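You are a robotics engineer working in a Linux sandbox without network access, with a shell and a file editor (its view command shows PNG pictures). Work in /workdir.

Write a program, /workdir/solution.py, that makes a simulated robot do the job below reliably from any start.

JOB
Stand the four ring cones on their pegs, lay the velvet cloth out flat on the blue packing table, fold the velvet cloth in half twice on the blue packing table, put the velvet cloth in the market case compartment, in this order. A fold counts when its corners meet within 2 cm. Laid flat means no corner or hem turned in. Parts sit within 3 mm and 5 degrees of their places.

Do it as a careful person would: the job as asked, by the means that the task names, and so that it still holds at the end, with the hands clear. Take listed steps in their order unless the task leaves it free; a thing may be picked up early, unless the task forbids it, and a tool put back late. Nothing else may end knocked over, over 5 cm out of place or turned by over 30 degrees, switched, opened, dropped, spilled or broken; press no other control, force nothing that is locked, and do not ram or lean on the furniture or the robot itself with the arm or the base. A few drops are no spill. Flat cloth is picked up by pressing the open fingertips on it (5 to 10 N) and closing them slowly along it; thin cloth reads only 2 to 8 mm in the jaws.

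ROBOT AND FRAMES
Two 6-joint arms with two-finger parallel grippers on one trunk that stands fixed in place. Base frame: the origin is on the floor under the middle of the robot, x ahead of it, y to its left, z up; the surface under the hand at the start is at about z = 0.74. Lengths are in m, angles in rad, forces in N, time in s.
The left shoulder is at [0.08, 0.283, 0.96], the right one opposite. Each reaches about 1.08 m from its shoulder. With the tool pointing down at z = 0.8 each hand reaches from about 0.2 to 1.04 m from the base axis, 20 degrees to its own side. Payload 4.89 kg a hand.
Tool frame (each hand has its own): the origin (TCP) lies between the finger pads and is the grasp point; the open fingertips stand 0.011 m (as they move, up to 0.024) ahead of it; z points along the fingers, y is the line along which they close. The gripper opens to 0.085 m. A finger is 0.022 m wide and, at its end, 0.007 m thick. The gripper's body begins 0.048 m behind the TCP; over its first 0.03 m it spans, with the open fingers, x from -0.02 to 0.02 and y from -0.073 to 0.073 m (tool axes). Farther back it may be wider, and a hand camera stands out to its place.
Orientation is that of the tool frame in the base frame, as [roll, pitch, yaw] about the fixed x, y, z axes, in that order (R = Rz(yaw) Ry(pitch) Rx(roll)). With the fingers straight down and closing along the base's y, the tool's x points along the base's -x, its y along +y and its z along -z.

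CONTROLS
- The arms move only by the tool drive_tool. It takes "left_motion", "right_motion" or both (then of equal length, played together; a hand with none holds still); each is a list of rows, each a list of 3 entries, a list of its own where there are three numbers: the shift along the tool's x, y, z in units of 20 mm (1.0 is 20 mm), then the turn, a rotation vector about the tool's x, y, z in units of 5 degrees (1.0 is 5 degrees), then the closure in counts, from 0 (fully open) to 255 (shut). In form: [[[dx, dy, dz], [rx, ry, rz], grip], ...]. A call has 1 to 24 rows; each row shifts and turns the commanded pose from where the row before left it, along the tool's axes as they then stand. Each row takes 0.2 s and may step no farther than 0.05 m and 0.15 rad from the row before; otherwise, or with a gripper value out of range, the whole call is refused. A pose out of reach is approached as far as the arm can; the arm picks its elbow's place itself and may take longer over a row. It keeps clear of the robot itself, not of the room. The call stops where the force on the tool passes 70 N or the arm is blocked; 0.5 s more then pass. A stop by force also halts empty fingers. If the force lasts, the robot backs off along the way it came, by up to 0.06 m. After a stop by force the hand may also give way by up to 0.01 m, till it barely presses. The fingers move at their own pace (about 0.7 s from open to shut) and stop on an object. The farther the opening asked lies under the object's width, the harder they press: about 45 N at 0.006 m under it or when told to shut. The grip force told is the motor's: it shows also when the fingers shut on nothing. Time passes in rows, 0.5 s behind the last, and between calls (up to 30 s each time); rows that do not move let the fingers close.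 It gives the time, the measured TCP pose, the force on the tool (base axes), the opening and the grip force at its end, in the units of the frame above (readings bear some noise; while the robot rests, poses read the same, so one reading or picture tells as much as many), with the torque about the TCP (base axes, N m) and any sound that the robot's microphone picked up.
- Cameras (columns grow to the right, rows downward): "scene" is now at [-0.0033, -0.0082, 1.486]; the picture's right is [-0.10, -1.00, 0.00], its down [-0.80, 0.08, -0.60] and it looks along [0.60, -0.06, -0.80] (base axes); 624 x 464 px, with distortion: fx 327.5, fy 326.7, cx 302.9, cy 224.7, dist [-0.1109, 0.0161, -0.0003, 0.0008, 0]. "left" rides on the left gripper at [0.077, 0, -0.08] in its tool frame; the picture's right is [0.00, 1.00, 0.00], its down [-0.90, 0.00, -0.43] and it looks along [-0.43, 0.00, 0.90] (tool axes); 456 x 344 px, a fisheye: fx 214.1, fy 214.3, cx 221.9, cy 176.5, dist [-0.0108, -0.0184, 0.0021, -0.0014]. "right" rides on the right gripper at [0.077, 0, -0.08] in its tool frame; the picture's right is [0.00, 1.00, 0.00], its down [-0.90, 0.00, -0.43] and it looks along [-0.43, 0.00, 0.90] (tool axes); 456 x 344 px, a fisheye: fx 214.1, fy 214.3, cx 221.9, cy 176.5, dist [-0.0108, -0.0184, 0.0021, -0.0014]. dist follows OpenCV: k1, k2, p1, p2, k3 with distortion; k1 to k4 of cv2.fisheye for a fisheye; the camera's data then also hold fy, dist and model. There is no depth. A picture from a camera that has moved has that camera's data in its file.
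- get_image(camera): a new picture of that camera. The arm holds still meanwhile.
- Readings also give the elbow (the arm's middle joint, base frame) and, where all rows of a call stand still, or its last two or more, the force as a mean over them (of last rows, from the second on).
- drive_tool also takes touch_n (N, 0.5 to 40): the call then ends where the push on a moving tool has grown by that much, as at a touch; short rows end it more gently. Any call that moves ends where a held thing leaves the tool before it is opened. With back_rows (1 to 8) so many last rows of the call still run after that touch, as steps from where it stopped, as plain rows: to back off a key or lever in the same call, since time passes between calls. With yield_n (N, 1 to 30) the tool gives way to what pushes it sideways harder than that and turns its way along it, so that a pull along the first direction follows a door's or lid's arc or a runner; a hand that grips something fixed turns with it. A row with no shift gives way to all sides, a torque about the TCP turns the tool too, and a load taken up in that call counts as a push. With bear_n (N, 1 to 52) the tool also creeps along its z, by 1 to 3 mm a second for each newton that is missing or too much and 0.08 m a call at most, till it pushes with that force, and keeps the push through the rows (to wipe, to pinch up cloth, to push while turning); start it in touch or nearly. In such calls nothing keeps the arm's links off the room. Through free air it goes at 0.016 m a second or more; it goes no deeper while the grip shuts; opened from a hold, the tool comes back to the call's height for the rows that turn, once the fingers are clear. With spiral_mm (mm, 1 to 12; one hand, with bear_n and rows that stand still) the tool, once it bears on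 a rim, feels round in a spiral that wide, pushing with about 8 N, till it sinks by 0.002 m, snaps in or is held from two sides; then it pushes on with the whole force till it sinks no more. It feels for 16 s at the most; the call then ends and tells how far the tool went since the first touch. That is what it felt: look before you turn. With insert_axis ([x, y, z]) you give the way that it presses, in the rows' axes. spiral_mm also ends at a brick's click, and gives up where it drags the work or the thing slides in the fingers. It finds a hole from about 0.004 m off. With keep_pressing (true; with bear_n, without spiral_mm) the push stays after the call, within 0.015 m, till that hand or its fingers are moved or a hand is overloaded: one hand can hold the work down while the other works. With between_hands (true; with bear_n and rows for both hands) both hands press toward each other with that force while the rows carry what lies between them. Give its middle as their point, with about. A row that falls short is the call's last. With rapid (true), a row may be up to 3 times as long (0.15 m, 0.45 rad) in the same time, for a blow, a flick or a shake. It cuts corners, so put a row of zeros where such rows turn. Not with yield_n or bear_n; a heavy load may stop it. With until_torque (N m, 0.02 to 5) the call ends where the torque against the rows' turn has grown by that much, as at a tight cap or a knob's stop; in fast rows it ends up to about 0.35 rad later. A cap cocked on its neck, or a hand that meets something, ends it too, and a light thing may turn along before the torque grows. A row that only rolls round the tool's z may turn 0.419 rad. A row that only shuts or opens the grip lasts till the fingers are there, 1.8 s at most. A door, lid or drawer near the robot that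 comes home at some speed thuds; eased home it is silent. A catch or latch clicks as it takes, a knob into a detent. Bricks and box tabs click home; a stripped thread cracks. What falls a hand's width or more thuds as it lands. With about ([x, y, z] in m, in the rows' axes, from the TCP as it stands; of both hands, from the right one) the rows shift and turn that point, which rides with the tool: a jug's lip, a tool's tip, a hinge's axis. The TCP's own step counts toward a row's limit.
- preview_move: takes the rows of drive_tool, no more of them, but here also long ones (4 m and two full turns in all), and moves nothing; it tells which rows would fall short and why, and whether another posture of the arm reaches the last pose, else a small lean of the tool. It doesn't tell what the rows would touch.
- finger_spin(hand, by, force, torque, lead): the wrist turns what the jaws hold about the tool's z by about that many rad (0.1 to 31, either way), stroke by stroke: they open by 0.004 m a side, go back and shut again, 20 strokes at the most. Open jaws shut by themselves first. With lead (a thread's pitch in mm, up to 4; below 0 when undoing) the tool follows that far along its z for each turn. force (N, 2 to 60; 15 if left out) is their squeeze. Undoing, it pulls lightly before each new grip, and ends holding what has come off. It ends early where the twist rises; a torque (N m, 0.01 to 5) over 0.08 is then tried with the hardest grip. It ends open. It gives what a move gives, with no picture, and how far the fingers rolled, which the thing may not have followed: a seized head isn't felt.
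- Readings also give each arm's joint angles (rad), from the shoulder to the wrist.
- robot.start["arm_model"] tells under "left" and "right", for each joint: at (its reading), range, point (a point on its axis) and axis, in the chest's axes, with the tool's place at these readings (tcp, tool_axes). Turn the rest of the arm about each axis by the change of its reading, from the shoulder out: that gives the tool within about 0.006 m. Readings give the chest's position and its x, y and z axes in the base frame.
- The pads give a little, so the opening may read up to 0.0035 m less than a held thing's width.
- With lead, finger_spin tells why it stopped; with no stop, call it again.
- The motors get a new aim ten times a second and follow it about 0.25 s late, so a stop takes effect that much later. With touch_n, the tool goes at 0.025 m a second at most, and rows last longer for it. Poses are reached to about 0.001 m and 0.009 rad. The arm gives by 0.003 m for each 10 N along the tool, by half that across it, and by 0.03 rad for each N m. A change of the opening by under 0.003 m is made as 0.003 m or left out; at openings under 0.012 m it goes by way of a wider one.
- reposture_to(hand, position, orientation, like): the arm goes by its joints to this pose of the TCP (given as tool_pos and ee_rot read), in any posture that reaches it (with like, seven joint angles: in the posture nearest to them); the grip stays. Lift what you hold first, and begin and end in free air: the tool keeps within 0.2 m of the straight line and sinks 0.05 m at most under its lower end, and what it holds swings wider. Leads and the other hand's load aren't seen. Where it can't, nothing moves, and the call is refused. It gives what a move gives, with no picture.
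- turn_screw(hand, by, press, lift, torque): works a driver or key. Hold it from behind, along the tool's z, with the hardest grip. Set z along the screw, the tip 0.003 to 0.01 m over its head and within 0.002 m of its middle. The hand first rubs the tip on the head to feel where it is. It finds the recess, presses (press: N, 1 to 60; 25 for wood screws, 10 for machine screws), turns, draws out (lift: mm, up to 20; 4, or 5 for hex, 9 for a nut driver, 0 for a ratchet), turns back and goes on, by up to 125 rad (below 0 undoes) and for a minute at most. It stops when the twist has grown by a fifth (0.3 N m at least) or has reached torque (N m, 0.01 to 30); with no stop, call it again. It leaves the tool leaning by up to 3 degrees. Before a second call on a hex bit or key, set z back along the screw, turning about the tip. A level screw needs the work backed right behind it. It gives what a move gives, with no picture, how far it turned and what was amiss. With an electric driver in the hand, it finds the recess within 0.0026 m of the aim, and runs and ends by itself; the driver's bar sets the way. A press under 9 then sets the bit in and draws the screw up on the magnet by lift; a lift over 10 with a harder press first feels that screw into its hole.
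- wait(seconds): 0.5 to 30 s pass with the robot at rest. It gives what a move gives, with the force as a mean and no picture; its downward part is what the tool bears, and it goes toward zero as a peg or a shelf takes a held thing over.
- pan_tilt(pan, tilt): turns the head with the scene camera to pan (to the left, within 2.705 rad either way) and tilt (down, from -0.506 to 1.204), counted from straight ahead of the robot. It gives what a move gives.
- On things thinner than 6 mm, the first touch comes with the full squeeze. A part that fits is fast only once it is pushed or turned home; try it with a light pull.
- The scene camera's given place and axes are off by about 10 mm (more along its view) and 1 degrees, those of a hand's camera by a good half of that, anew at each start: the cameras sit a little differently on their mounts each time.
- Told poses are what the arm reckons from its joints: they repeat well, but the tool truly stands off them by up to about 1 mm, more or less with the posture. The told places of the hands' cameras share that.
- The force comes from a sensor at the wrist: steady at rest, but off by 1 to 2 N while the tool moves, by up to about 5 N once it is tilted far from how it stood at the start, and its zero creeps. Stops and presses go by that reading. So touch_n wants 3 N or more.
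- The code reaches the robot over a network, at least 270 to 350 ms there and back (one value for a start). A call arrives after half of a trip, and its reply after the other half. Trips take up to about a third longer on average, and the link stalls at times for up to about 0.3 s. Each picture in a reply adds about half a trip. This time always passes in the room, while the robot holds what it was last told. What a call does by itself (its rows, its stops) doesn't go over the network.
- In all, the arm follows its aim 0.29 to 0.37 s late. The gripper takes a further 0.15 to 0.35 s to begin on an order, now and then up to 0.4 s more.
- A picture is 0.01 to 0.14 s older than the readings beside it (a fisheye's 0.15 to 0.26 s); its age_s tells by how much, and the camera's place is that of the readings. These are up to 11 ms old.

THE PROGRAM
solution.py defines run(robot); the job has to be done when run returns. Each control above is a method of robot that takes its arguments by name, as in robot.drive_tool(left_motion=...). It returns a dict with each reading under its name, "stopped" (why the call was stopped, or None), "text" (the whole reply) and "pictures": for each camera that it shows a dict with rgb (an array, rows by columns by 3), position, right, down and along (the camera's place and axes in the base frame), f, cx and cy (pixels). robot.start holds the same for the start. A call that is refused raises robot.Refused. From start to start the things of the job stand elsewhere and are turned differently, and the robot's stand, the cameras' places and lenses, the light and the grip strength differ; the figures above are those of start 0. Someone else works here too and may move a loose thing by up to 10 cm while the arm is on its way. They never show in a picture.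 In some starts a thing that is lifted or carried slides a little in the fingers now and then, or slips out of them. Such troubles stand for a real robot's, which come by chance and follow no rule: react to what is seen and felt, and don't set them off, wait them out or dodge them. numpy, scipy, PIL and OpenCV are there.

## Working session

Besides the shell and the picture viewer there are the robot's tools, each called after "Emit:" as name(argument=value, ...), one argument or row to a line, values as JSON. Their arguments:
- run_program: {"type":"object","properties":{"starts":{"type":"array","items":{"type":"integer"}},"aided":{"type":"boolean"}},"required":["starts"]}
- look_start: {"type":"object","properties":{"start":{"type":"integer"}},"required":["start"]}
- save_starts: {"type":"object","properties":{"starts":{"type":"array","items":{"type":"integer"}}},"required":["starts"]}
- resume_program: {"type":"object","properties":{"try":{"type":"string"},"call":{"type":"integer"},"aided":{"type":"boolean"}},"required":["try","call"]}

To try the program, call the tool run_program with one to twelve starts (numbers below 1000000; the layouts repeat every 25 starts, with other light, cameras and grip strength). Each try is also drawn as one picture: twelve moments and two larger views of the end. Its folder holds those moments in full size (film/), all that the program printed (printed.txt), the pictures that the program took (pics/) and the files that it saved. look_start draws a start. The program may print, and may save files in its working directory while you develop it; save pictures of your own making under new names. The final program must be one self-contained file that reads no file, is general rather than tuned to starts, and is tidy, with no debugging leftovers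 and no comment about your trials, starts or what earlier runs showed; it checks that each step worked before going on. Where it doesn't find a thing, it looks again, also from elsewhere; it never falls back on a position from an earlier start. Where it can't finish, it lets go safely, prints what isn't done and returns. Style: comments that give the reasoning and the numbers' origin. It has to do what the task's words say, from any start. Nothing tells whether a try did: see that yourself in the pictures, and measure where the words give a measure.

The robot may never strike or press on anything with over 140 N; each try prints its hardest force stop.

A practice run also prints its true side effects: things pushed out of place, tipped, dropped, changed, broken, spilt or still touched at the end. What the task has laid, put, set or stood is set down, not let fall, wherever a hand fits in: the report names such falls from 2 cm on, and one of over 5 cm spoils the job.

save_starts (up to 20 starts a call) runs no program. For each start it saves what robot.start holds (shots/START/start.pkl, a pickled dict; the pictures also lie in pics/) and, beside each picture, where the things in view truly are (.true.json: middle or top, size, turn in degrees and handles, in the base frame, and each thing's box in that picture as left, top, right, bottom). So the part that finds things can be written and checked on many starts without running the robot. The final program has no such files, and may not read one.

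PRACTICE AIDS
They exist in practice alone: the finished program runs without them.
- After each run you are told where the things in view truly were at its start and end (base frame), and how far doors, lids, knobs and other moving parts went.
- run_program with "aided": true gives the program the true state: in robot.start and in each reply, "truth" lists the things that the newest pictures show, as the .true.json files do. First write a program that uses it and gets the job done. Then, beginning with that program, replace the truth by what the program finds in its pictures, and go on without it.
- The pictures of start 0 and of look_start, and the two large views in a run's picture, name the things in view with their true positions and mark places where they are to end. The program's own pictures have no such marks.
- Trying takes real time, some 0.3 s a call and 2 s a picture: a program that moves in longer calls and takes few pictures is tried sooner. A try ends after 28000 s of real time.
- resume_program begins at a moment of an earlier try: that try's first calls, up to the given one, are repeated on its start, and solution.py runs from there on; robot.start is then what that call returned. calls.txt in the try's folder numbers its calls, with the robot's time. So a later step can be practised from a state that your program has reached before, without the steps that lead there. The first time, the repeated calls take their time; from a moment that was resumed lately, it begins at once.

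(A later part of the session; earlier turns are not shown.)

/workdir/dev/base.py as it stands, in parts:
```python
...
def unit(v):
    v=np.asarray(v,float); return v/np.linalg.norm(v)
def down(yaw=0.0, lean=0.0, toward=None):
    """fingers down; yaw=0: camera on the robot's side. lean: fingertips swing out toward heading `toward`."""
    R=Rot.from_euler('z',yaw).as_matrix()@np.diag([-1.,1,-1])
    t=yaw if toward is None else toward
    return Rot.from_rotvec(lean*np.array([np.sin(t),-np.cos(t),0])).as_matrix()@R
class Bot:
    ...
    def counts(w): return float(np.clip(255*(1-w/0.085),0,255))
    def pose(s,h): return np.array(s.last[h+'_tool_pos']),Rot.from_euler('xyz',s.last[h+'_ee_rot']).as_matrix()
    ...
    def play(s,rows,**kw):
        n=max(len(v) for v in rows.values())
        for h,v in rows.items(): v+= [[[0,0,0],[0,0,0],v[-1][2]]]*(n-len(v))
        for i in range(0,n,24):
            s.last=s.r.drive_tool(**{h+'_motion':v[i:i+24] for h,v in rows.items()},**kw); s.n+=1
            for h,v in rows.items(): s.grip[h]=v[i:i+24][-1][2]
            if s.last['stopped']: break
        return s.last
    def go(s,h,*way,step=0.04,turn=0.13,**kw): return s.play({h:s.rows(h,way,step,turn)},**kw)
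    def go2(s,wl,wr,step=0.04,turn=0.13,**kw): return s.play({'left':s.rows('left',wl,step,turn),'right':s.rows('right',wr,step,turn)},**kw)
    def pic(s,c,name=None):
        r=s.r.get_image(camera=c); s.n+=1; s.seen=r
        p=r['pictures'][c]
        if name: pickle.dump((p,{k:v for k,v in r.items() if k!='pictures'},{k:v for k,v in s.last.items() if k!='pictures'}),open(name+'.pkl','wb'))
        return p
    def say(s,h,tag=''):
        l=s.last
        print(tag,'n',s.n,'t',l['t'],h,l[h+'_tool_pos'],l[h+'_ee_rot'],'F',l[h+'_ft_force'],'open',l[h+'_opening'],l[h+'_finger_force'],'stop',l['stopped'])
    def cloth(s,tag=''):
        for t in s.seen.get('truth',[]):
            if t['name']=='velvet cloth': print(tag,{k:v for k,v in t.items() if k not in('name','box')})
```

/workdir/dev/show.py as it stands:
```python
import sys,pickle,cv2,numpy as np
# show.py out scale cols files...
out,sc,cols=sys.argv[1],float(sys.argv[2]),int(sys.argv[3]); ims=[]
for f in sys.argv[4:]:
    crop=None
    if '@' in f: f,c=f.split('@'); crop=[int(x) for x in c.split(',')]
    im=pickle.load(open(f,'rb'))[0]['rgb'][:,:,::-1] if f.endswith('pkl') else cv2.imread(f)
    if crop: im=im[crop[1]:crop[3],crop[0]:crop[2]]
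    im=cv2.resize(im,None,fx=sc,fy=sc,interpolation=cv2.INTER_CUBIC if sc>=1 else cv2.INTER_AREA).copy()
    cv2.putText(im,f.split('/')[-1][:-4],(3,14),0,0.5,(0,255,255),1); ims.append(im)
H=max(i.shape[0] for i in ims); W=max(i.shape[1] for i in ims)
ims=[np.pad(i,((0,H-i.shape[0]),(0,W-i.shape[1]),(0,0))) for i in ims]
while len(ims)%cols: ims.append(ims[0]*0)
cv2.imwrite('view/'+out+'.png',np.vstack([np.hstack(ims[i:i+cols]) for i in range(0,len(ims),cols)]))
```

View /workdir/view/a.png

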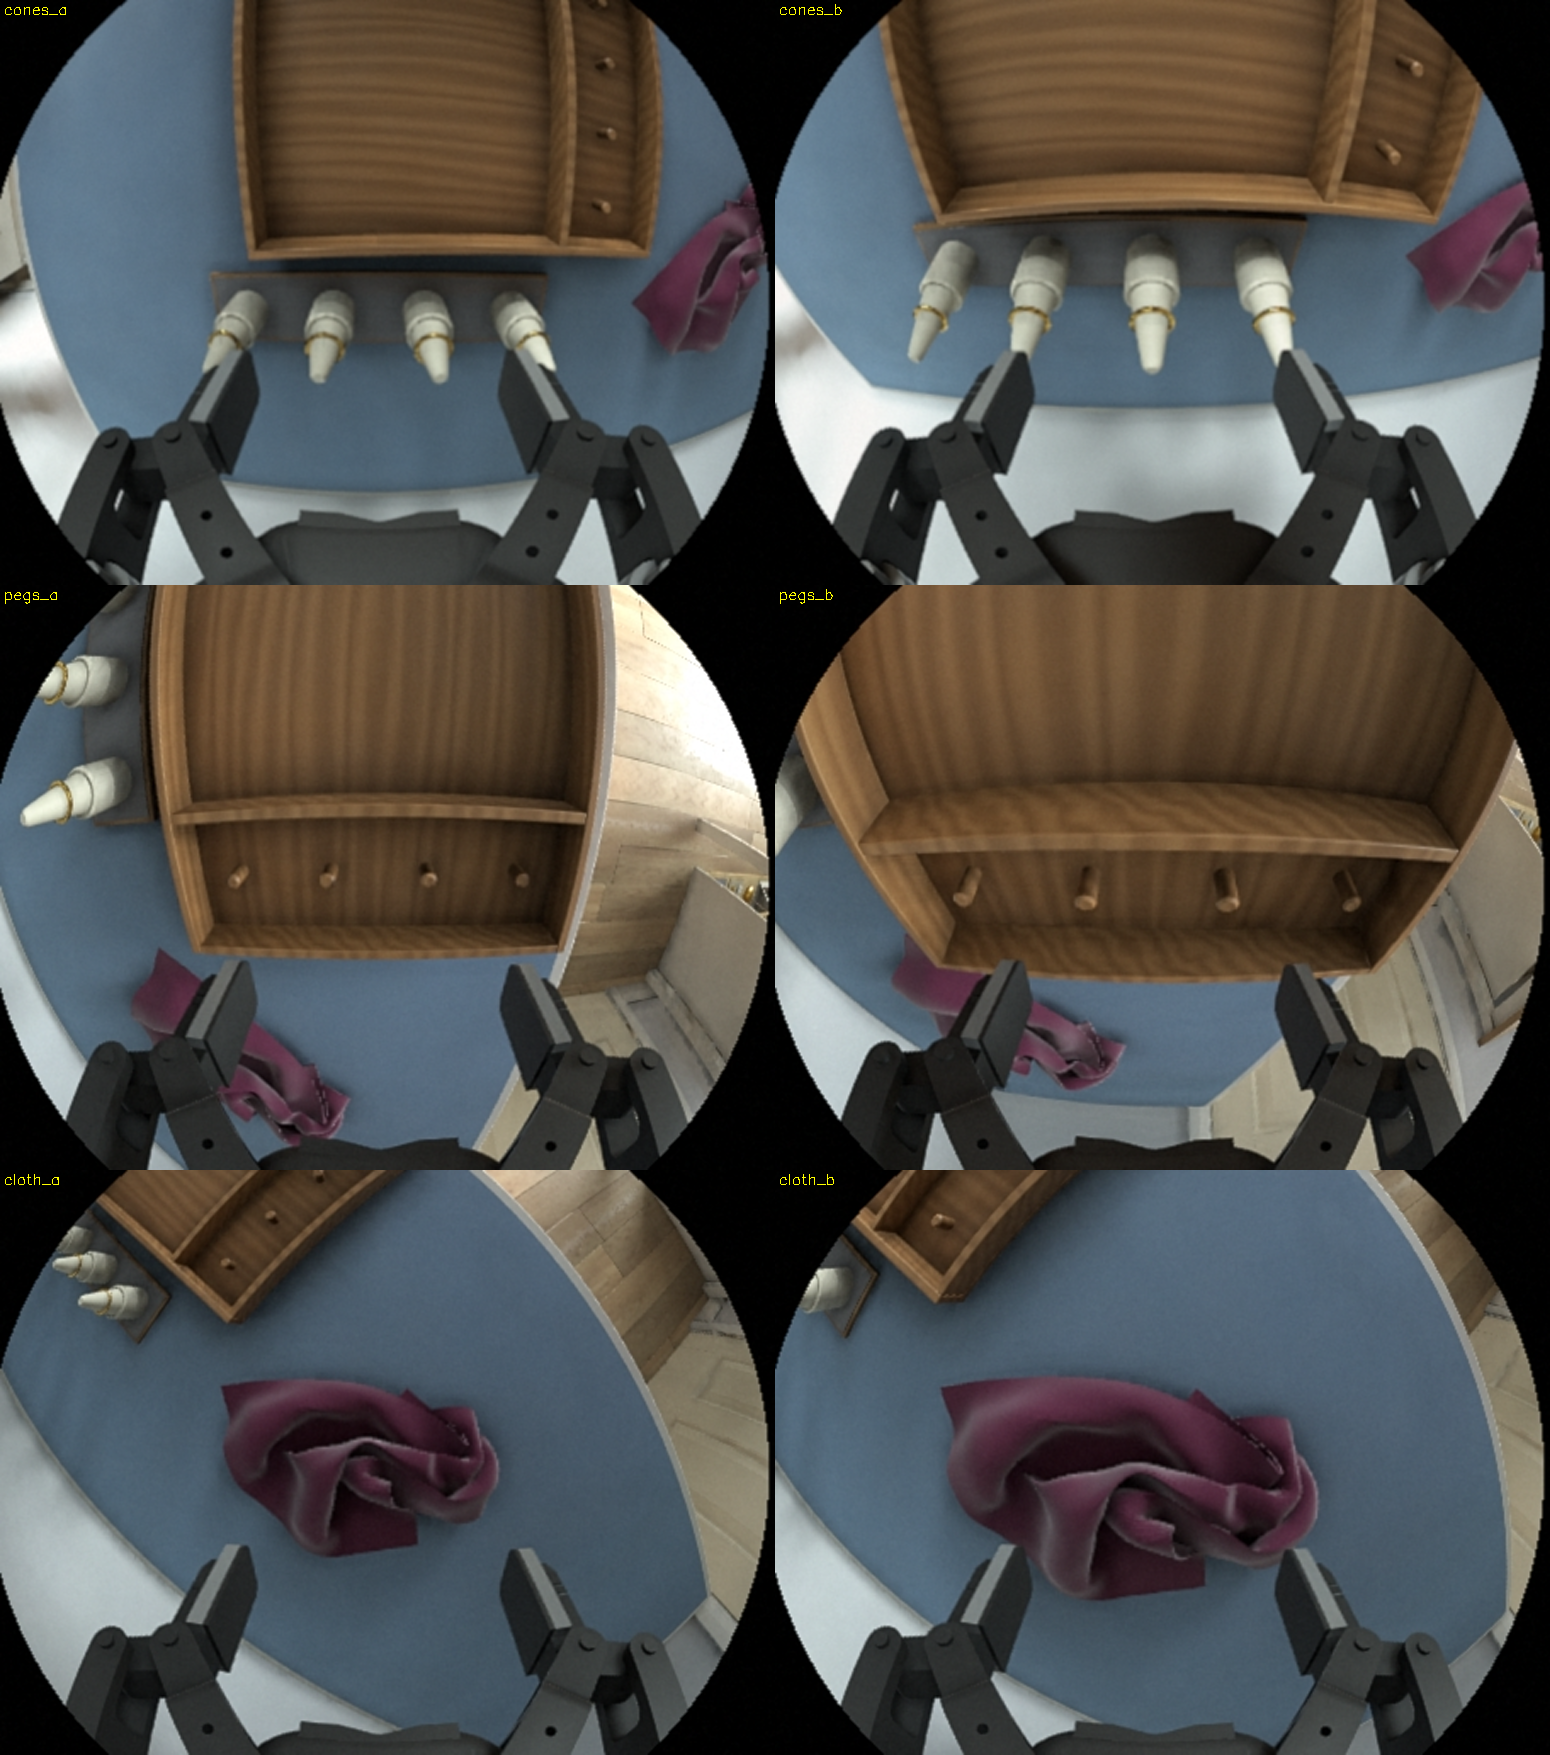

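View /workdir/runs/003_start0/film.png

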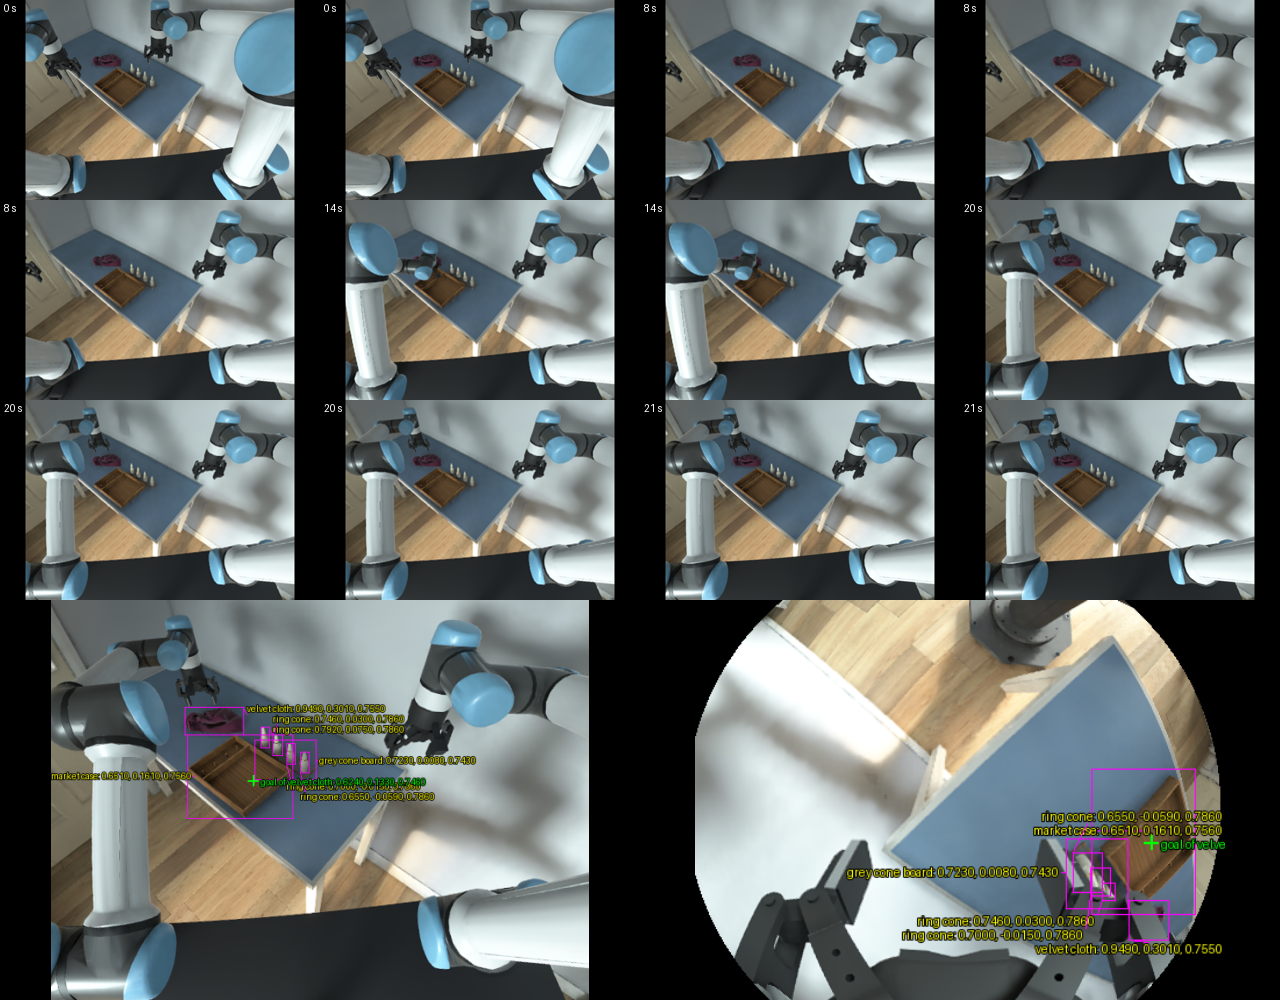

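```bash
cd /workdir; cat >> dev/base.py <<'E'
    def tc(s,tag=''):
        for t in s.last.get('truth',[]):
            if t['name']=='velvet cloth':
                o=np.array(t['own_corners'])
                print(tag,'own',o.tolist(),'open',t['lies_open'],'top',t['top_z'],'sides',np.round(np.linalg.norm(o-np.roll(o,1,0),axis=1),3)); return o
    def pinch(s,h,xy,R,w=0.03,force=7,z=0.74,n=8):
        g=s.counts(w)
        s.go(h,([xy[0],xy[1],z+0.07],R,g),([xy[0],xy[1],z+0.032],R,g))
        s.play({h:[[[0,0,0],[0,0,0],g]]*4},bear_n=force); s.say(h,'bear')
        s.play({h:[[[0,0,0],[0,0,0],g+(255-g)*min(1,(i+1)/n)] for i in range(n+2)]},bear_n=force); s.say(h,'shut')
E
cat > dev/e2.py <<'E'
def run(robot):
    b=Bot(robot); t0=time.time()
    b.go2([([0.85,0.2,0.95],down(np.radians(-20)))],[([0.5,-0.2,1.0],)])
    b.tc()
    c=np.array([0.879,0.163]); d=unit([0.7,0.7])
    b.pinch('left',c+d*0.022,down(np.radians(-45)))
    b.pic('left','p0')
    p,R=b.pose('left')
    b.go('left',(p+[0,0,0.05],)); b.say('left'); b.tc('up'); b.pic('left','p1'); b.tc('up')
    print('real',time.time()-t0)
    b.go('left',([0.88,0.3,1.0],),([0.8,0.3,1.25],),step=0.03); b.say('left'); b.tc('hang'); b.pic('left','p2'); b.pic('scene','p3'); b.cloth()
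    print('real',time.time()-t0)
    b.last=robot.wait(seconds=3); b.say('left'); b.tc()
    b.go('right',([0.6,-0.1,1.0],down(np.radians(55),1.2))); b.say('right'); b.pic('right','p4'); b.cloth()
    print('real',time.time()-t0)
E
cat dev/base.py dev/e2.py > solution.py
```

```text
(no output)
```

Emit:
run_program(
  starts=[0],
  aided=true,
)

```text
start 0: the program ran to its end; ended at 30 s after 13 calls; force stops 0; side effects: none; picture: runs/004_start0/film.png
truly, at the start (base frame, m): market case middle [0.651, 0.161, 0.756], turned -134.0 degrees; ring cone middle [0.792, 0.075, 0.786], turned 134.0 degrees; ring cone middle [0.746, 0.03, 0.786], turned 134.0 degrees; ring cone middle [0.7, -0.015, 0.786], turned 134.0 degrees; ring cone middle [0.655, -0.059, 0.786], turned 134.0 degrees; velvet cloth middle [0.949, 0.301, 0.755], its own corners [[0.97, 0.364, 0.741], [0.883, 0.323, 0.741], [0.879, 0.163, 0.741], [1.029, 0.34, 0.741]], 35% lying open; blue packing table top [0.902, 0.23, 0.74], turned 135.0 degrees; market case compartment top [0.624, 0.133, 0.746], turned -134.0 degrees; grey cone board middle [0.723, 0.008, 0.743], turned -136.0 degrees
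truly, at the end (base frame, m): market case middle [0.651, 0.161, 0.756], turned -134.0 degrees; ring cone middle [0.792, 0.075, 0.786], turned 134.0 degrees; ring cone middle [0.746, 0.03, 0.786], turned 134.0 degrees; ring cone middle [0.7, -0.015, 0.786], turned 134.0 degrees; ring cone middle [0.655, -0.059, 0.786], turned 134.0 degrees; velvet cloth middle [0.948, 0.3, 0.754], its own corners [[0.97, 0.364, 0.741], [0.884, 0.322, 0.741], [0.871, 0.165, 0.741], [1.029, 0.34, 0.741]], 36% lying open; blue packing table top [0.902, 0.23, 0.74], turned 135.0 degrees; market case compartment top [0.624, 0.133, 0.746], turned -134.0 degrees; grey cone board middle [0.723, 0.008, 0.743], turned -136.0 degrees
 own [[0.97, 0.364, 0.741], [0.883, 0.323, 0.741], [0.879, 0.163, 0.741], [1.029, 0.34, 0.741]] open 0.35 top 0.788 sides [0.064 0.096 0.16  0.232]
bear n 3 t 6.7 left [0.8949, 0.1786, 0.7646] [3.14, 0.0, 2.356] F [-2.6, 0.8, 8.0] open 0.03 0.8 stop None
shut n 4 t 14.8 left [0.8949, 0.1787, 0.765] [-3.142, 0.002, 2.356] F [0.0, 0.5, 6.2] open 0.0 19.9 stop None
 n 6 t 16.6 left [0.8947, 0.1788, 0.8099] [-3.142, 0.002, 2.356] F [-0.5, 0.2, -0.1] open 0.0 19.5 stop None
up own [[0.97, 0.364, 0.741], [0.884, 0.322, 0.741], [0.871, 0.165, 0.741], [1.029, 0.34, 0.741]] open 0.36 top 0.788 sides [0.064 0.096 0.158 0.236]
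up own [[0.97, 0.364, 0.741], [0.884, 0.322, 0.741], [0.871, 0.165, 0.741], [1.029, 0.34, 0.741]] open 0.36 top 0.788 sides [0.064 0.096 0.158 0.236]
real 36.305538177490234
 n 8 t 21.2 left [0.8125, 0.2997, 1.2134] [3.14, 0.002, 2.356] F [-0.5, 0.0, -0.2] open 0.0 20.5 stop None
hang own [[0.97, 0.364, 0.741], [0.884, 0.322, 0.741], [0.871, 0.165, 0.741], [1.029, 0.34, 0.741]] open 0.36 top 0.788 sides [0.064 0.096 0.158 0.236]
 {'centre': [0.948, 0.3, 0.754], 'corners': [[0.871, 0.165, 0.741], [0.982, 0.186, 0.741], [0.991, 0.393, 0.753], [0.899, 0.379, 0.745]], 'top_z': 0.788, 'own_corners': [[0.97, 0.364, 0.741], [0.884, 0.322, 0.741], [0.871, 0.165, 0.741], [1.029, 0.34, 0.741]], 'lies_open': 0.36}
real 42.39845323562622
 n 10 t 25.9 left [0.8121, 0.2996, 1.2133] [-3.142, 0.002, 2.356] F [-0.3, 0.0, -0.2] open 0.0 19.2 stop None
 own [[0.97, 0.364, 0.741], [0.884, 0.322, 0.741], [0.871, 0.165, 0.741], [1.029, 0.34, 0.741]] open 0.36 top 0.788 sides [0.064 0.096 0.158 0.236]
 n 11 t 29.5 right [0.6004, -0.1001, 1.0003] [-3.137, 1.199, -2.178] F [-5.9, -5.7, -1.5] open 0.0853 0.1 stop None
 {'centre': [0.948, 0.3, 0.754], 'corners': [[0.871, 0.165, 0.741], [0.982, 0.186, 0.741], [0.991, 0.393, 0.753], [0.899, 0.379, 0.745]], 'top_z': 0.788, 'own_corners': [[0.97, 0.364, 0.741], [0.884, 0.322, 0.741], [0.871, 0.165, 0.741], [1.029, 0.34, 0.741]], 'lies_open': 0.36}
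real 50.896480083465576
```

```bash
cd /workdir; D=runs/004_start0; python3 dev/show.py a 1.4 2 $D/p0.pkl $D/p1.pkl
```

```text
(no output)
```

View /workdir/view/a.png

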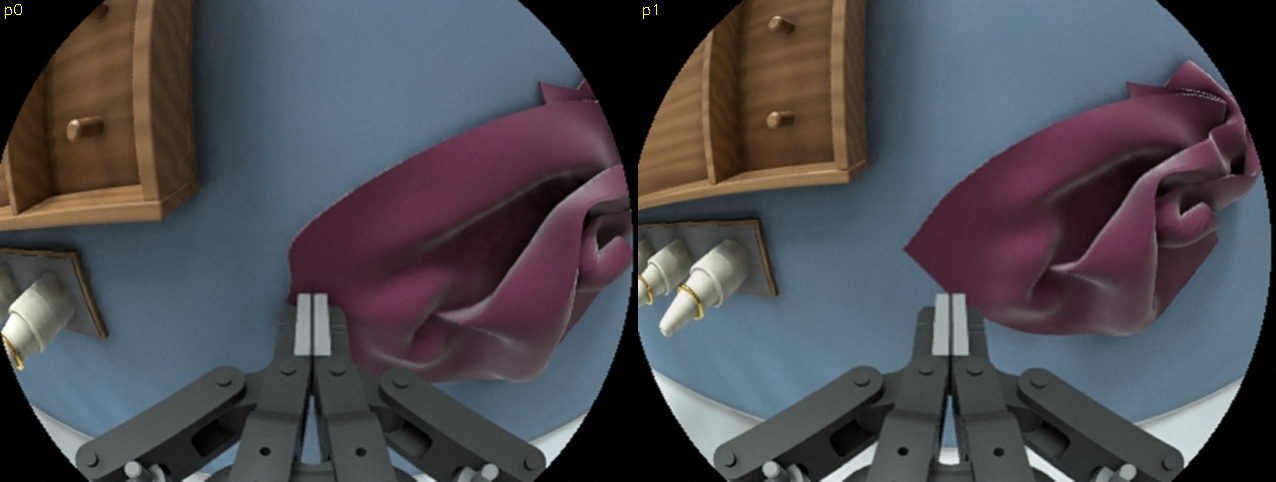

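```bash
cd /workdir; cat > dev/e3.py <<'E'
def run(robot):
    b=Bot(robot); t0=time.time()
    b.go2([([0.85,0.2,0.95],down(np.radians(-20)))],[([0.5,-0.2,1.0],)])
    for i,(w,inn,yaw) in enumerate([(0.05,0.03,-45),(0.05,0.035,45),(0.07,0.045,-45),(0.085,0.05,-45)]):
        o=b.tc()
        c=o[2][:2]; d=unit([0.6,0.8])
        b.pinch('left',c+d*inn,down(np.radians(yaw)),w=w,n=5)
        p,R=b.pose('left')
        b.go('left',(p+[0,0,0.04],)); b.say('left'); b.tc('up'); b.pic('left',f'p{i}')
        print('real',time.time()-t0)
        if b.last['left_opening']>0.0005: break
    b.go('left',([0.85,0.3,1.0],),([0.75,0.3,1.22],),step=0.03); b.say('left'); b.tc('hang'); b.pic('left','q2'); b.pic('scene','q3'); b.cloth()
    print('real',time.time()-t0)
    b.last=robot.wait(seconds=3); b.say('left'); b.tc()
    b.go('right',([0.6,-0.1,1.0],down(np.radians(65),1.2))); b.say('right'); b.pic('right','q4'); b.cloth()
    print('real',time.time()-t0)
E
cat dev/base.py dev/e3.py > solution.py
```

```text
(no output)
```

Emit:
run_program(
  starts=[0],
  aided=true,
)

```text
start 0: the program ran to its end; ended at 30 s after 12 calls; force stops 0; side effects: velvet cloth is still touched; picture: runs/005_start0/film.png
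truly, at the start (base frame, m): market case middle [0.651, 0.161, 0.756], turned -134.0 degrees; ring cone middle [0.792, 0.075, 0.786], turned 134.0 degrees; ring cone middle [0.746, 0.03, 0.786], turned 134.0 degrees; ring cone middle [0.7, -0.015, 0.786], turned 134.0 degrees; ring cone middle [0.655, -0.059, 0.786], turned 134.0 degrees; velvet cloth middle [0.949, 0.301, 0.755], its own corners [[0.97, 0.364, 0.741], [0.883, 0.323, 0.741], [0.879, 0.163, 0.741], [1.029, 0.34, 0.741]], 35% lying open; blue packing table top [0.902, 0.23, 0.74], turned 135.0 degrees; market case compartment top [0.624, 0.133, 0.746], turned -134.0 degrees; grey cone board middle [0.723, 0.008, 0.743], turned -136.0 degrees
truly, at the end (base frame, m): market case middle [0.651, 0.161, 0.756], turned -134.0 degrees; ring cone middle [0.792, 0.075, 0.786], turned 134.0 degrees; ring cone middle [0.746, 0.03, 0.786], turned 134.0 degrees; ring cone middle [0.7, -0.015, 0.786], turned 134.0 degrees; ring cone middle [0.655, -0.059, 0.786], turned 134.0 degrees; velvet cloth middle [0.744, 0.31, 1.031], its own corners [[0.73, 0.277, 0.846], [0.721, 0.394, 0.976], [0.735, 0.302, 1.184], [0.753, 0.26, 0.945]], 11% lying open; blue packing table top [0.902, 0.23, 0.74], turned 135.0 degrees; market case compartment top [0.624, 0.133, 0.746], turned -134.0 degrees; grey cone board middle [0.723, 0.008, 0.743], turned -136.0 degrees
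 own [[0.97, 0.364, 0.741], [0.883, 0.323, 0.741], [0.879, 0.163, 0.741], [1.029, 0.34, 0.741]] open 0.35 top 0.788 sides [0.064 0.096 0.16  0.232]
bear n 3 t 6.7 left [0.8975, 0.1878, 0.762] [3.141, 0.0, 2.358] F [-0.3, 0.5, 3.2] open 0.0508 0.3 stop None
shut n 4 t 14.6 left [0.8972, 0.1872, 0.765] [3.141, 0.005, 2.356] F [0.1, 0.3, 6.4] open 0.0024 18.2 stop None
 n 5 t 16.0 left [0.8969, 0.1873, 0.8008] [-3.14, 0.002, 2.356] F [-0.5, 0.0, -0.9] open 0.0024 19.0 stop None
up own [[0.969, 0.361, 0.741], [0.88, 0.317, 0.741], [0.882, 0.19, 0.765], [1.038, 0.318, 0.741]] open 0.34 top 0.788 sides [0.081 0.099 0.129 0.203]
real 36.413594007492065
 n 7 t 20.7 left [0.7512, 0.299, 1.2202] [-3.14, 0.003, 2.356] F [-0.3, 0.2, -1.1] open 0.0024 17.9 stop None
hang own [[0.723, 0.28, 0.846], [0.695, 0.386, 0.979], [0.735, 0.302, 1.184], [0.752, 0.264, 0.944]] open 0.1 top 1.211 sides [0.103 0.172 0.225 0.244]
 {'centre': [0.744, 0.309, 1.031], 'corners': [[0.748, 0.251, 0.892], [0.803, 0.287, 0.943], [0.729, 0.395, 0.976], [0.69, 0.324, 0.945]], 'top_z': 1.21, 'own_corners': [[0.726, 0.278, 0.846], [0.729, 0.395, 0.976], [0.735, 0.302, 1.184], [0.746, 0.257, 0.945]], 'lies_open': 0.11}
real 52.515650033950806
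 n 9 t 25.4 left [0.7513, 0.2989, 1.2201] [-3.14, 0.002, 2.356] F [-0.2, 0.2, -0.8] open 0.0024 18.6 stop None
 own [[0.73, 0.278, 0.846], [0.72, 0.394, 0.977], [0.735, 0.302, 1.184], [0.753, 0.26, 0.945]] open 0.11 top 1.21 sides [0.103 0.175 0.227 0.243]
 n 10 t 29.0 right [0.6003, -0.0999, 1.0001] [-3.133, 1.199, -1.998] F [-5.2, -5.3, -2.1] open 0.0853 0.0 stop None
 {'centre': [0.743, 0.31, 1.031], 'corners': [[0.689, 0.32, 0.945], [0.755, 0.254, 0.891], [0.806, 0.296, 0.943], [0.721, 0.394, 0.977]], 'top_z': 1.21, 'own_corners': [[0.729, 0.277, 0.846], [0.721, 0.394, 0.977], [0.735, 0.302, 1.184], [0.752, 0.26, 0.945]], 'lies_open': 0.11}
real 72.02237367630005
```

```bash
cd /workdir; D=runs/005_start0; python3 dev/show.py a 1.4 2 $D/p0.pkl $D/q2.pkl $D/q3.pkl@0,0,456,344 $D/q4.pkl
```

```text
(no output)
```

View /workdir/view/a.png

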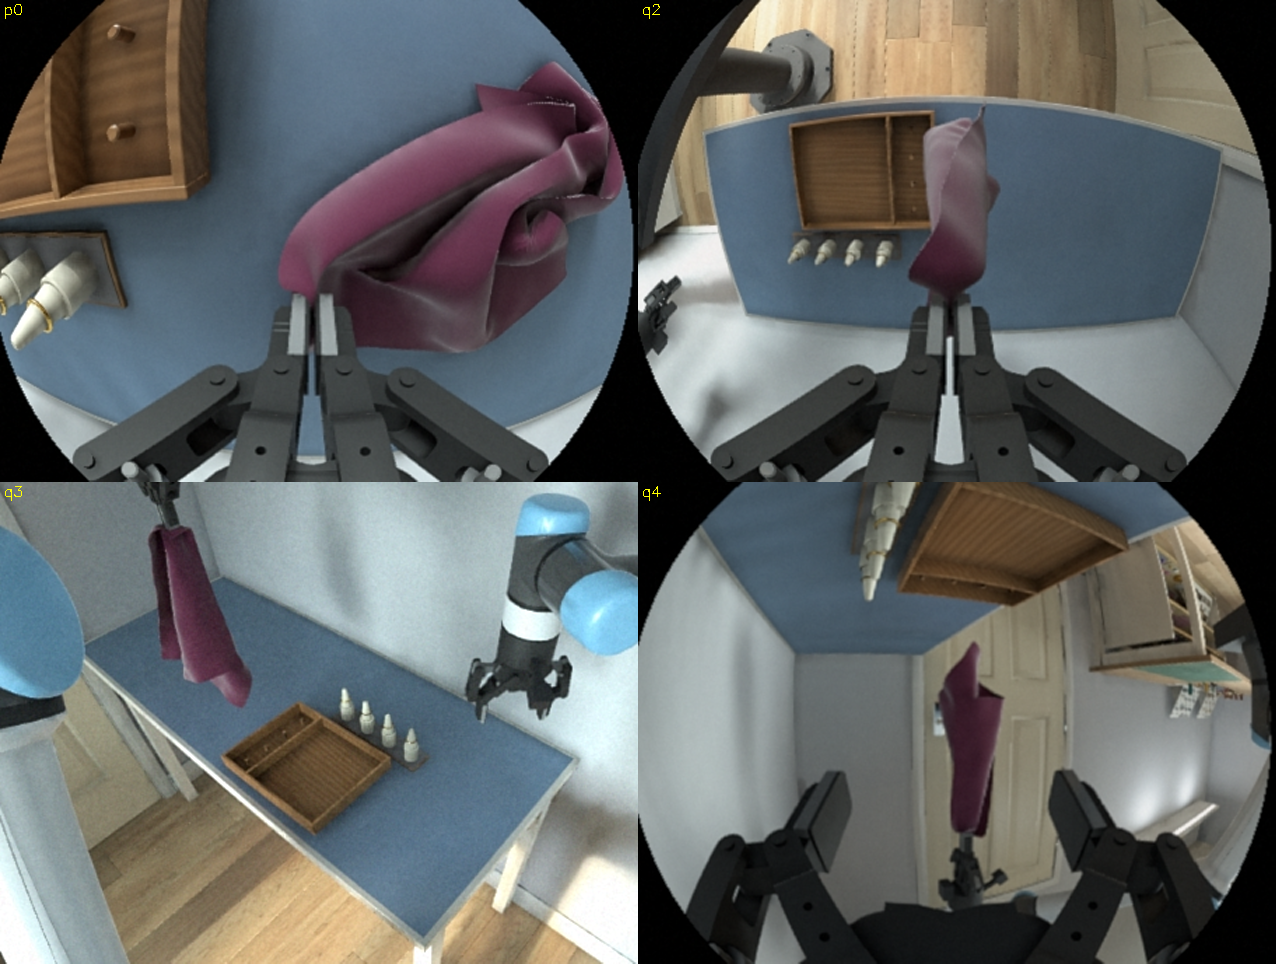

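```bash
cd /workdir; which gcc g++ cc; python3 -c "import mujoco" ; python3 -c "import numba"; python3 -c "import matplotlib; print('mpl')"; python3 -c "import skimage; print('sk')"; python3 -c "import torch"; cat >> dev/base.py <<'E'
def project(cam,P):
    d=np.asarray(P,float)-cam['position']
    x,y,z=d@cam['right'],d@cam['down'],d@cam['along']; k=cam['dist']
    if cam['model']=='fisheye':
        r=np.hypot(x,y)+1e-12; t=np.arctan2(r,z); t2=t*t
        s=t*(1+t2*(k[0]+t2*(k[1]+t2*(k[2]+t2*k[3]))))/r; s=np.where(t<1.3,s,1e3); a,b=x*s,y*s
    else:
        z=np.maximum(z,1e-3); x,y=x/z,y/z; r2=x*x+y*y; s=1+r2*(k[0]+r2*(k[1]+r2*k[4]))
        a=x*s+2*k[2]*x*y+k[3]*(r2+2*x*x); b=y*s+k[2]*(r2+2*y*y)+2*k[3]*x*y
    return np.stack([cam['f']*a+cam['cx'],cam['fy']*b+cam['cy']],-1)
T0=np.array([0.902,0.23]); TU=np.array([1,1])/2**.5; TV=np.array([-1,1])/2**.5
def W(u,v,z=None):
    p=T0+u*TU+v*TV
    return p if z is None else np.array([p[0],p[1],z])
def UV(p): p=np.asarray(p)[...,:2]-T0; return np.stack([p@TU,p@TV],-1)
def ortho(cam,box=(-0.15,0.45,-0.28,0.32),res=0.001,z=0.742):
    u,v=np.meshgrid(np.arange(box[0],box[1],res),np.arange(box[3],box[2],-res))
    P=np.dstack([T0+u[...,None]*TU+v[...,None]*TV,np.full(u.shape,z)])
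    m=project(cam,P).astype(np.float32)
    return cv2.remap(cam['rgb'],m[...,0],m[...,1],cv2.INTER_CUBIC)
LB=np.array([0.06,0.42])
def reachR(p,yaw,extra=0.0):
    """orientation with the least outward lean that reaches p"""
    d=np.array(p[:2])-LB; r=np.linalg.norm(d); hd=np.arctan2(d[1],d[0])
    for lean in np.arange(0,1.5,0.02):
        wr=r-0.242*np.sin(lean)-0.1*np.cos(lean); wz=p[2]+0.242*np.cos(lean)-0.1*np.sin(lean)-0.96
        if np.hypot(wr,wz)<0.805: break
    return down(yaw,max(lean,extra),hd)
def top(b,name,u=0.1,v=0.08):
    p=W(u,v,0.97); p[0]-=0.05
    b.go('left',(p,down(0,0.0),0),step=0.05,turn=0.145); c=b.pic('left',name)
    for t in b.seen.get('truth',[]):
        if t['name']=='velvet cloth':
            o=UV(np.array(t['own_corners'])); print(name,'uv',np.round(o,3).tolist(),'open',t['lies_open'],'top',t['top_z'],'sides',np.round(np.linalg.norm(o-np.roll(o,1,0),axis=1),3),'t',b.last['t'])
            return o
def variant(robot):
    return int(np.argmin(np.abs(np.array(STARTX)-robot.start['left_tool_pos'][:2]).sum(1)))
E
python3 - >> dev/base.py <<'E'
import pickle
print('STARTX=',[pickle.load(open(f'shots/{s}/start.pkl','rb'))['left_tool_pos'][:2] for s in range(25)])
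E
cat > dev/oshow.py <<'E'
import sys; sys.path.insert(0,'dev')
from base import *
# oshow.py out res cols files...
out,res,cols=sys.argv[1],float(sys.argv[2])/1000,int(sys.argv[3]); ims=[]
box=(-0.13,0.37,-0.2,0.3)
for f in sys.argv[4:]:
    d=pickle.load(open(f,'rb')); im=ortho(d[0],box,res)[:,:,::-1].copy()
    for t in d[1].get('truth',[]):
        if t['name']=='velvet cloth':
            for i,q in enumerate(UV(np.array(t['own_corners']))):
                c=(int((q[0]-box[0])/res),int((box[3]-q[1])/res)); cv2.circle(im,c,2,(0,255,0),-1); cv2.putText(im,str(i),(c[0]+3,c[1]-3),0,0.4,(0,255,0),1)
            cv2.putText(im,str(t['lies_open']),(3,30),0,0.45,(0,255,255),1)
    cv2.putText(im,f.replace('runs/','')[:-4],(3,14),0,0.45,(0,255,255),1); ims.append(im)
while len(ims)%cols: ims.append(ims[0]*0)
cv2.imwrite('view/'+out+'.png',np.vstack([np.hstack(ims[i:i+cols]) for i in range(0,len(ims),cols)]))
E
cat > dev/e4.py <<'E'
def run(robot):
    b=Bot(robot); t0=time.time(); k=variant(robot); print('variant',k)
    b.go2([([0.85,0.2,0.95],down(np.radians(-45)))],[([0.5,-0.2,1.0],)],step=0.05,turn=0.145)
    c=np.array([0.879,0.163]); d=unit([0.6,0.8]); D=np.radians
    b.pinch('left',c+d*0.03,down(D(-45)),w=0.05,n=[1,2,3,5][k%4])
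    p,R=b.pose('left')
    b.go('left',(p+[0,0,0.05],)); b.say('left')
    if k==0:   # hang, lay along -u
        b.go('left',(W(0.1,0.1,1.0),reachR(W(0.1,0.1,1.0),D(-45))),(W(0.2,0.25,1.15),reachR(W(0.2,0.25,1.15),D(-45))),step=0.04)
        b.go('left',(W(0.25,0.15,1.08),reachR(W(0.25,0.15,1.08),D(-45))),(W(0.1,0.1,0.9),down(D(-45))),(W(-0.02,0.05,0.79),down(D(-45))),step=0.03)
    elif k==1: # drag off the front edge and back
        b.go('left',(W(0.05,0.1,0.9),down(D(0))),(W(0.15,0.5,0.9),down(D(45))),(W(0.15,0.55,0.8),down(D(45))),step=0.04)
        b.go('left',(W(0.12,0.3,0.8),down(D(45))),(W(0.03,-0.1,0.79),reachR(W(0.03,-0.1,0.79),D(45))),step=0.03)
    elif k==2: # same, other side to the edge
        b.go('left',(W(0.05,0.1,0.9),down(D(-90))),(W(0.15,0.5,0.9),down(D(-135))),(W(0.15,0.55,0.8),down(D(-135))),step=0.04)
        b.go('left',(W(0.12,0.3,0.8),down(D(-135))),(W(0.03,-0.1,0.79),reachR(W(0.03,-0.1,0.79),D(-135))),step=0.03)
    elif k==3: # quick
        b.go('left',(W(0.05,0.1,0.9),down(D(0))),(W(0.15,0.5,0.9),down(D(45))),(W(0.15,0.55,0.9),down(D(45))),step=0.04)
        b.go('left',(W(0.03,-0.1,0.8),reachR(W(0.03,-0.1,0.8),D(45))),step=0.14,rapid=True)
    b.say('left'); p,R=b.pose('left')
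    b.go('left',(None,None,150),(p+[0,0,0.08],))
    top(b,'a')
    print('real',time.time()-t0)
E
cat dev/base.py dev/e4.py > solution.py
```

```text
which: no gcc in (/usr/local/sbin:/usr/local/bin:/usr/sbin:/usr/bin:/sbin:/bin)
which: no g++ in (/usr/local/sbin:/usr/local/bin:/usr/sbin:/usr/bin:/sbin:/bin)
which: no cc in (/usr/local/sbin:/usr/local/bin:/usr/sbin:/usr/bin:/sbin:/bin)
Traceback (most recent call last):
  File "<string>", line 1, in <module>
    import numba
ModuleNotFoundError: No module named 'numba'
Traceback (most recent call last):
  File "<string>", line 1, in <module>
    import matplotlib; print('mpl')
    ^^^^^^^^^^^^^^^^^
ModuleNotFoundError: No module named 'matplotlib'
Traceback (most recent call last):
  File "<string>", line 1, in <module>
    import skimage; print('sk')
    ^^^^^^^^^^^^^^
ModuleNotFoundError: No module named 'skimage'
Traceback (most recent call last):
  File "<string>", line 1, in <module>
    import torch
ModuleNotFoundError: No module named 'torch'
```

Emit:
run_program(
  starts=[0,1,2,3],
  aided=true,
)

```text
start 0: the program ran to its end; ended at 30 s after 10 calls; force stops 0; side effects: none; picture: runs/006_start0/film.png
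truly, at the start (base frame, m): market case middle [0.651, 0.161, 0.756], turned -134.0 degrees; ring cone middle [0.792, 0.075, 0.786], turned 134.0 degrees; ring cone middle [0.746, 0.03, 0.786], turned 134.0 degrees; ring cone middle [0.7, -0.015, 0.786], turned 134.0 degrees; ring cone middle [0.655, -0.059, 0.786], turned 134.0 degrees; velvet cloth middle [0.949, 0.301, 0.755], its own corners [[0.97, 0.364, 0.741], [0.883, 0.323, 0.741], [0.879, 0.163, 0.741], [1.029, 0.34, 0.741]], 35% lying open; blue packing table top [0.902, 0.23, 0.74], turned 135.0 degrees; market case compartment top [0.624, 0.133, 0.746], turned -134.0 degrees; grey cone board middle [0.723, 0.008, 0.743], turned -136.0 degrees
truly, at the end (base frame, m): market case middle [0.651, 0.161, 0.756], turned -134.0 degrees; ring cone middle [0.792, 0.075, 0.786], turned 134.0 degrees; ring cone middle [0.746, 0.03, 0.786], turned 134.0 degrees; ring cone middle [0.7, -0.015, 0.786], turned 134.0 degrees; ring cone middle [0.655, -0.059, 0.786], turned 134.0 degrees; velvet cloth middle [0.899, 0.387, 0.753], its own corners [[0.846, 0.495, 0.741], [0.95, 0.385, 0.741], [0.821, 0.254, 0.741], [0.935, 0.32, 0.741]], 33% lying open; blue packing table top [0.902, 0.23, 0.74], turned 135.0 degrees; market case compartment top [0.624, 0.133, 0.746], turned -134.0 degrees; grey cone board middle [0.723, 0.008, 0.743], turned -136.0 degrees
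variant 0
bear n 3 t 6.1 left [0.8983, 0.1877, 0.762] [3.14, 0.004, 2.356] F [0.0, 0.6, 2.4] open 0.0508 0.5 stop None
shut n 4 t 12.4 left [0.8983, 0.1871, 0.765] [3.133, 0.005, 2.356] F [0.7, 0.4, 7.7] open 0.0035 4.7 stop None
 n 5 t 14.4 left [0.8981, 0.1874, 0.8111] [3.135, 0.004, 2.356] F [-0.2, 0.1, -0.7] open 0.0019 44.4 stop None
 n 7 t 24.4 left [0.8529, 0.2519, 0.7908] [3.14, 0.003, 2.355] F [-0.1, 0.1, -0.3] open 0.0019 44.9 stop None
a uv [[0.148, 0.227], [0.144, 0.076], [-0.04, 0.074], [0.087, 0.04]] open 0.33 top 0.781 sides [0.196 0.151 0.184 0.132] t 29.5
real 68.11476564407349

start 1: the program ran to its end; ended at 34 s after 10 calls; force stops 0; side effects: none; picture: runs/006_start1/film.png
truly, at the start (base frame, m): market case middle [0.65, 0.161, 0.756], turned -139.0 degrees; ring cone middle [0.883, 0.089, 0.786], turned 148.0 degrees; ring cone middle [0.848, 0.034, 0.786], turned 148.0 degrees; ring cone middle [0.814, -0.02, 0.786], turned 148.0 degrees; ring cone middle [0.78, -0.074, 0.786], turned 148.0 degrees; velvet cloth middle [0.949, 0.301, 0.755], its own corners [[0.97, 0.364, 0.741], [0.883, 0.323, 0.741], [0.879, 0.163, 0.741], [1.029, 0.34, 0.741]], 35% lying open; blue packing table top [0.902, 0.23, 0.74], turned 135.0 degrees; market case compartment top [0.621, 0.135, 0.746], turned -139.0 degrees; grey cone board middle [0.831, 0.007, 0.743], turned -122.0 degrees
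truly, at the end (base frame, m): market case middle [0.65, 0.161, 0.756], turned -139.0 degrees; ring cone middle [0.883, 0.089, 0.786], turned 148.0 degrees; ring cone middle [0.848, 0.034, 0.786], turned 148.0 degrees; ring cone middle [0.814, -0.02, 0.786], turned 148.0 degrees; ring cone middle [0.78, -0.074, 0.786], turned 148.0 degrees; velvet cloth middle [0.905, 0.303, 0.744], its own corners [[0.75, 0.423, 0.741], [0.808, 0.313, 0.75], [1.007, 0.172, 0.741], [0.981, 0.419, 0.741]], 50% lying open; blue packing table top [0.902, 0.23, 0.74], turned 135.0 degrees; market case compartment top [0.621, 0.135, 0.746], turned -139.0 degrees; grey cone board middle [0.831, 0.007, 0.743], turned -122.0 degrees
variant 1
bear n 3 t 6.6 left [0.8981, 0.1876, 0.7619] [-3.14, 0.007, 2.358] F [-0.4, 0.1, 0.7] open 0.0499 0.3 stop None
shut n 4 t 14.2 left [0.8985, 0.1868, 0.7649] [3.142, 0.012, 2.356] F [-1.6, 1.3, 7.1] open 0.0038 3.6 stop None
 n 5 t 16.3 left [0.8984, 0.1868, 0.8106] [3.142, 0.01, 2.356] F [0.3, 0.7, -0.7] open 0.0026 40.2 stop None
 n 7 t 28.0 left [0.9959, 0.1831, 0.7887] [-2.903, 0.143, -2.333] F [0.1, 1.6, -1.0] open 0.0026 39.6 stop None
a uv [[0.029, 0.244], [-0.008, 0.125], [0.033, -0.115], [0.19, 0.078]] open 0.5 top 0.764 sides [0.231 0.124 0.244 0.248] t 33.4
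real 78.12303733825684

start 2: the program ran to its end; ended at 31 s after 10 calls; force stops 0; side effects: none; picture: runs/006_start2/film.png
truly, at the start (base frame, m): market case middle [0.619, 0.114, 0.756], turned -133.0 degrees; ring cone middle [0.862, 0.078, 0.786], turned 135.0 degrees; ring cone middle [0.816, 0.033, 0.786], turned 135.0 degrees; ring cone middle [0.771, -0.012, 0.786], turned 135.0 degrees; ring cone middle [0.725, -0.057, 0.786], turned 135.0 degrees; velvet cloth middle [0.949, 0.301, 0.755], its own corners [[0.97, 0.364, 0.741], [0.883, 0.323, 0.741], [0.879, 0.163, 0.741], [1.029, 0.34, 0.741]], 35% lying open; blue packing table top [0.902, 0.23, 0.74], turned 135.0 degrees; market case compartment top [0.593, 0.085, 0.746], turned -133.0 degrees; grey cone board middle [0.794, 0.011, 0.743], turned -135.0 degrees
truly, at the end (base frame, m): market case middle [0.619, 0.114, 0.756], turned -133.0 degrees; ring cone middle [0.862, 0.078, 0.786], turned 135.0 degrees; ring cone middle [0.816, 0.033, 0.786], turned 135.0 degrees; ring cone middle [0.771, -0.012, 0.786], turned 135.0 degrees; ring cone middle [0.725, -0.057, 0.786], turned 135.0 degrees; velvet cloth middle [0.912, 0.302, 0.745], its own corners [[0.728, 0.378, 0.751], [0.908, 0.382, 0.741], [0.994, 0.205, 0.75], [0.868, 0.378, 0.745]], 38% lying open; blue packing table top [0.902, 0.23, 0.74], turned 135.0 degrees; market case compartment top [0.593, 0.085, 0.746], turned -133.0 degrees; grey cone board middle [0.794, 0.011, 0.743], turned -135.0 degrees
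variant 2
bear n 3 t 5.8 left [0.8976, 0.1874, 0.7625] [-3.14, -0.003, 2.358] F [-0.6, -0.6, 2.7] open 0.05 0.4 stop None
shut n 4 t 9.5 left [0.8981, 0.1864, 0.7654] [3.141, 0.0, 2.356] F [-1.2, 0.2, 7.1] open 0.002 32.7 stop None
 n 5 t 10.8 left [0.8975, 0.1866, 0.8107] [-3.14, -0.002, 2.356] F [-0.1, 0.0, -1.1] open 0.002 32.9 stop None
 n 7 t 23.2 left [0.9869, 0.1766, 0.7963] [2.887, -0.141, 0.791] F [0.4, 0.3, -0.5] open 0.002 33.0 stop None
a uv [[-0.018, 0.228], [0.112, 0.103], [0.047, -0.083], [0.081, 0.129]] open 0.38 top 0.764 sides [0.14  0.18  0.197 0.214] t 30.3
real 72.2397608757019

start 3: the program ran to its end; ended at 28 s after 10 calls; force stops 0; side effects: velvet cloth on the floor; picture: runs/006_start3/film.png
truly, at the start (base frame, m): market case middle [0.611, 0.132, 0.756], turned -137.0 degrees; ring cone middle [0.868, 0.091, 0.786], turned 140.0 degrees; ring cone middle [0.827, 0.042, 0.786], turned 140.0 degrees; ring cone middle [0.786, -0.007, 0.786], turned 140.0 degrees; ring cone middle [0.745, -0.056, 0.786], turned 140.0 degrees; velvet cloth middle [0.949, 0.301, 0.755], its own corners [[0.97, 0.364, 0.741], [0.883, 0.323, 0.741], [0.879, 0.163, 0.741], [1.029, 0.34, 0.741]], 35% lying open; blue packing table top [0.902, 0.23, 0.74], turned 135.0 degrees; market case compartment top [0.583, 0.105, 0.746], turned -137.0 degrees; grey cone board middle [0.807, 0.017, 0.743], turned -130.0 degrees
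truly, at the end (base frame, m): market case middle [0.611, 0.132, 0.756], turned -137.0 degrees; ring cone middle [0.868, 0.091, 0.786], turned 140.0 degrees; ring cone middle [0.827, 0.042, 0.786], turned 140.0 degrees; ring cone middle [0.786, -0.007, 0.786], turned 140.0 degrees; ring cone middle [0.745, -0.056, 0.786], turned 140.0 degrees; velvet cloth middle [0.744, 0.456, 0.016], its own corners [[0.697, 0.506, 0.012], [0.79, 0.412, 0.001], [0.822, 0.383, 0.001], [0.799, 0.564, 0.001]], 30% lying open; blue packing table top [0.902, 0.23, 0.74], turned 135.0 degrees; market case compartment top [0.583, 0.105, 0.746], turned -137.0 degrees; grey cone board middle [0.807, 0.017, 0.743], turned -130.0 degrees
variant 3
bear n 3 t 6.3 left [0.8977, 0.1871, 0.762] [-3.137, 0.005, 2.356] F [-0.1, -0.5, 1.7] open 0.0504 0.1 stop None
shut n 4 t 14.5 left [0.8979, 0.187, 0.7653] [-3.14, 0.002, 2.355] F [-1.4, 0.0, 7.3] open 0.0027 8.5 stop None
 n 5 t 15.9 left [0.8975, 0.1873, 0.8113] [-3.14, 0.002, 2.355] F [0.2, 0.0, -0.2] open 0.0023 7.7 stop None
 n 7 t 23.2 left [0.9911, 0.1794, 0.8004] [-2.903, 0.145, -2.345] F [-0.3, -0.5, 0.5] open 0.0 32.6 stop stopped in row 5 (left hand): the held thing left the tool; the commanded pose is now the measured one
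a uv [[0.05, 0.34], [0.049, 0.208], [0.052, 0.165], [0.163, 0.309]] open 0.3 top 0.056 sides [0.117 0.132 0.043 0.182] t 27.6
real 63.737154960632324
```

```bash
cd /workdir; ls runs; python3 dev/oshow.py a 1.4 4 runs/00[6-9]*/a.pkl
```

```text
003_start0
004_start0
005_start0
006_start0
006_start1
006_start2
006_start3
```

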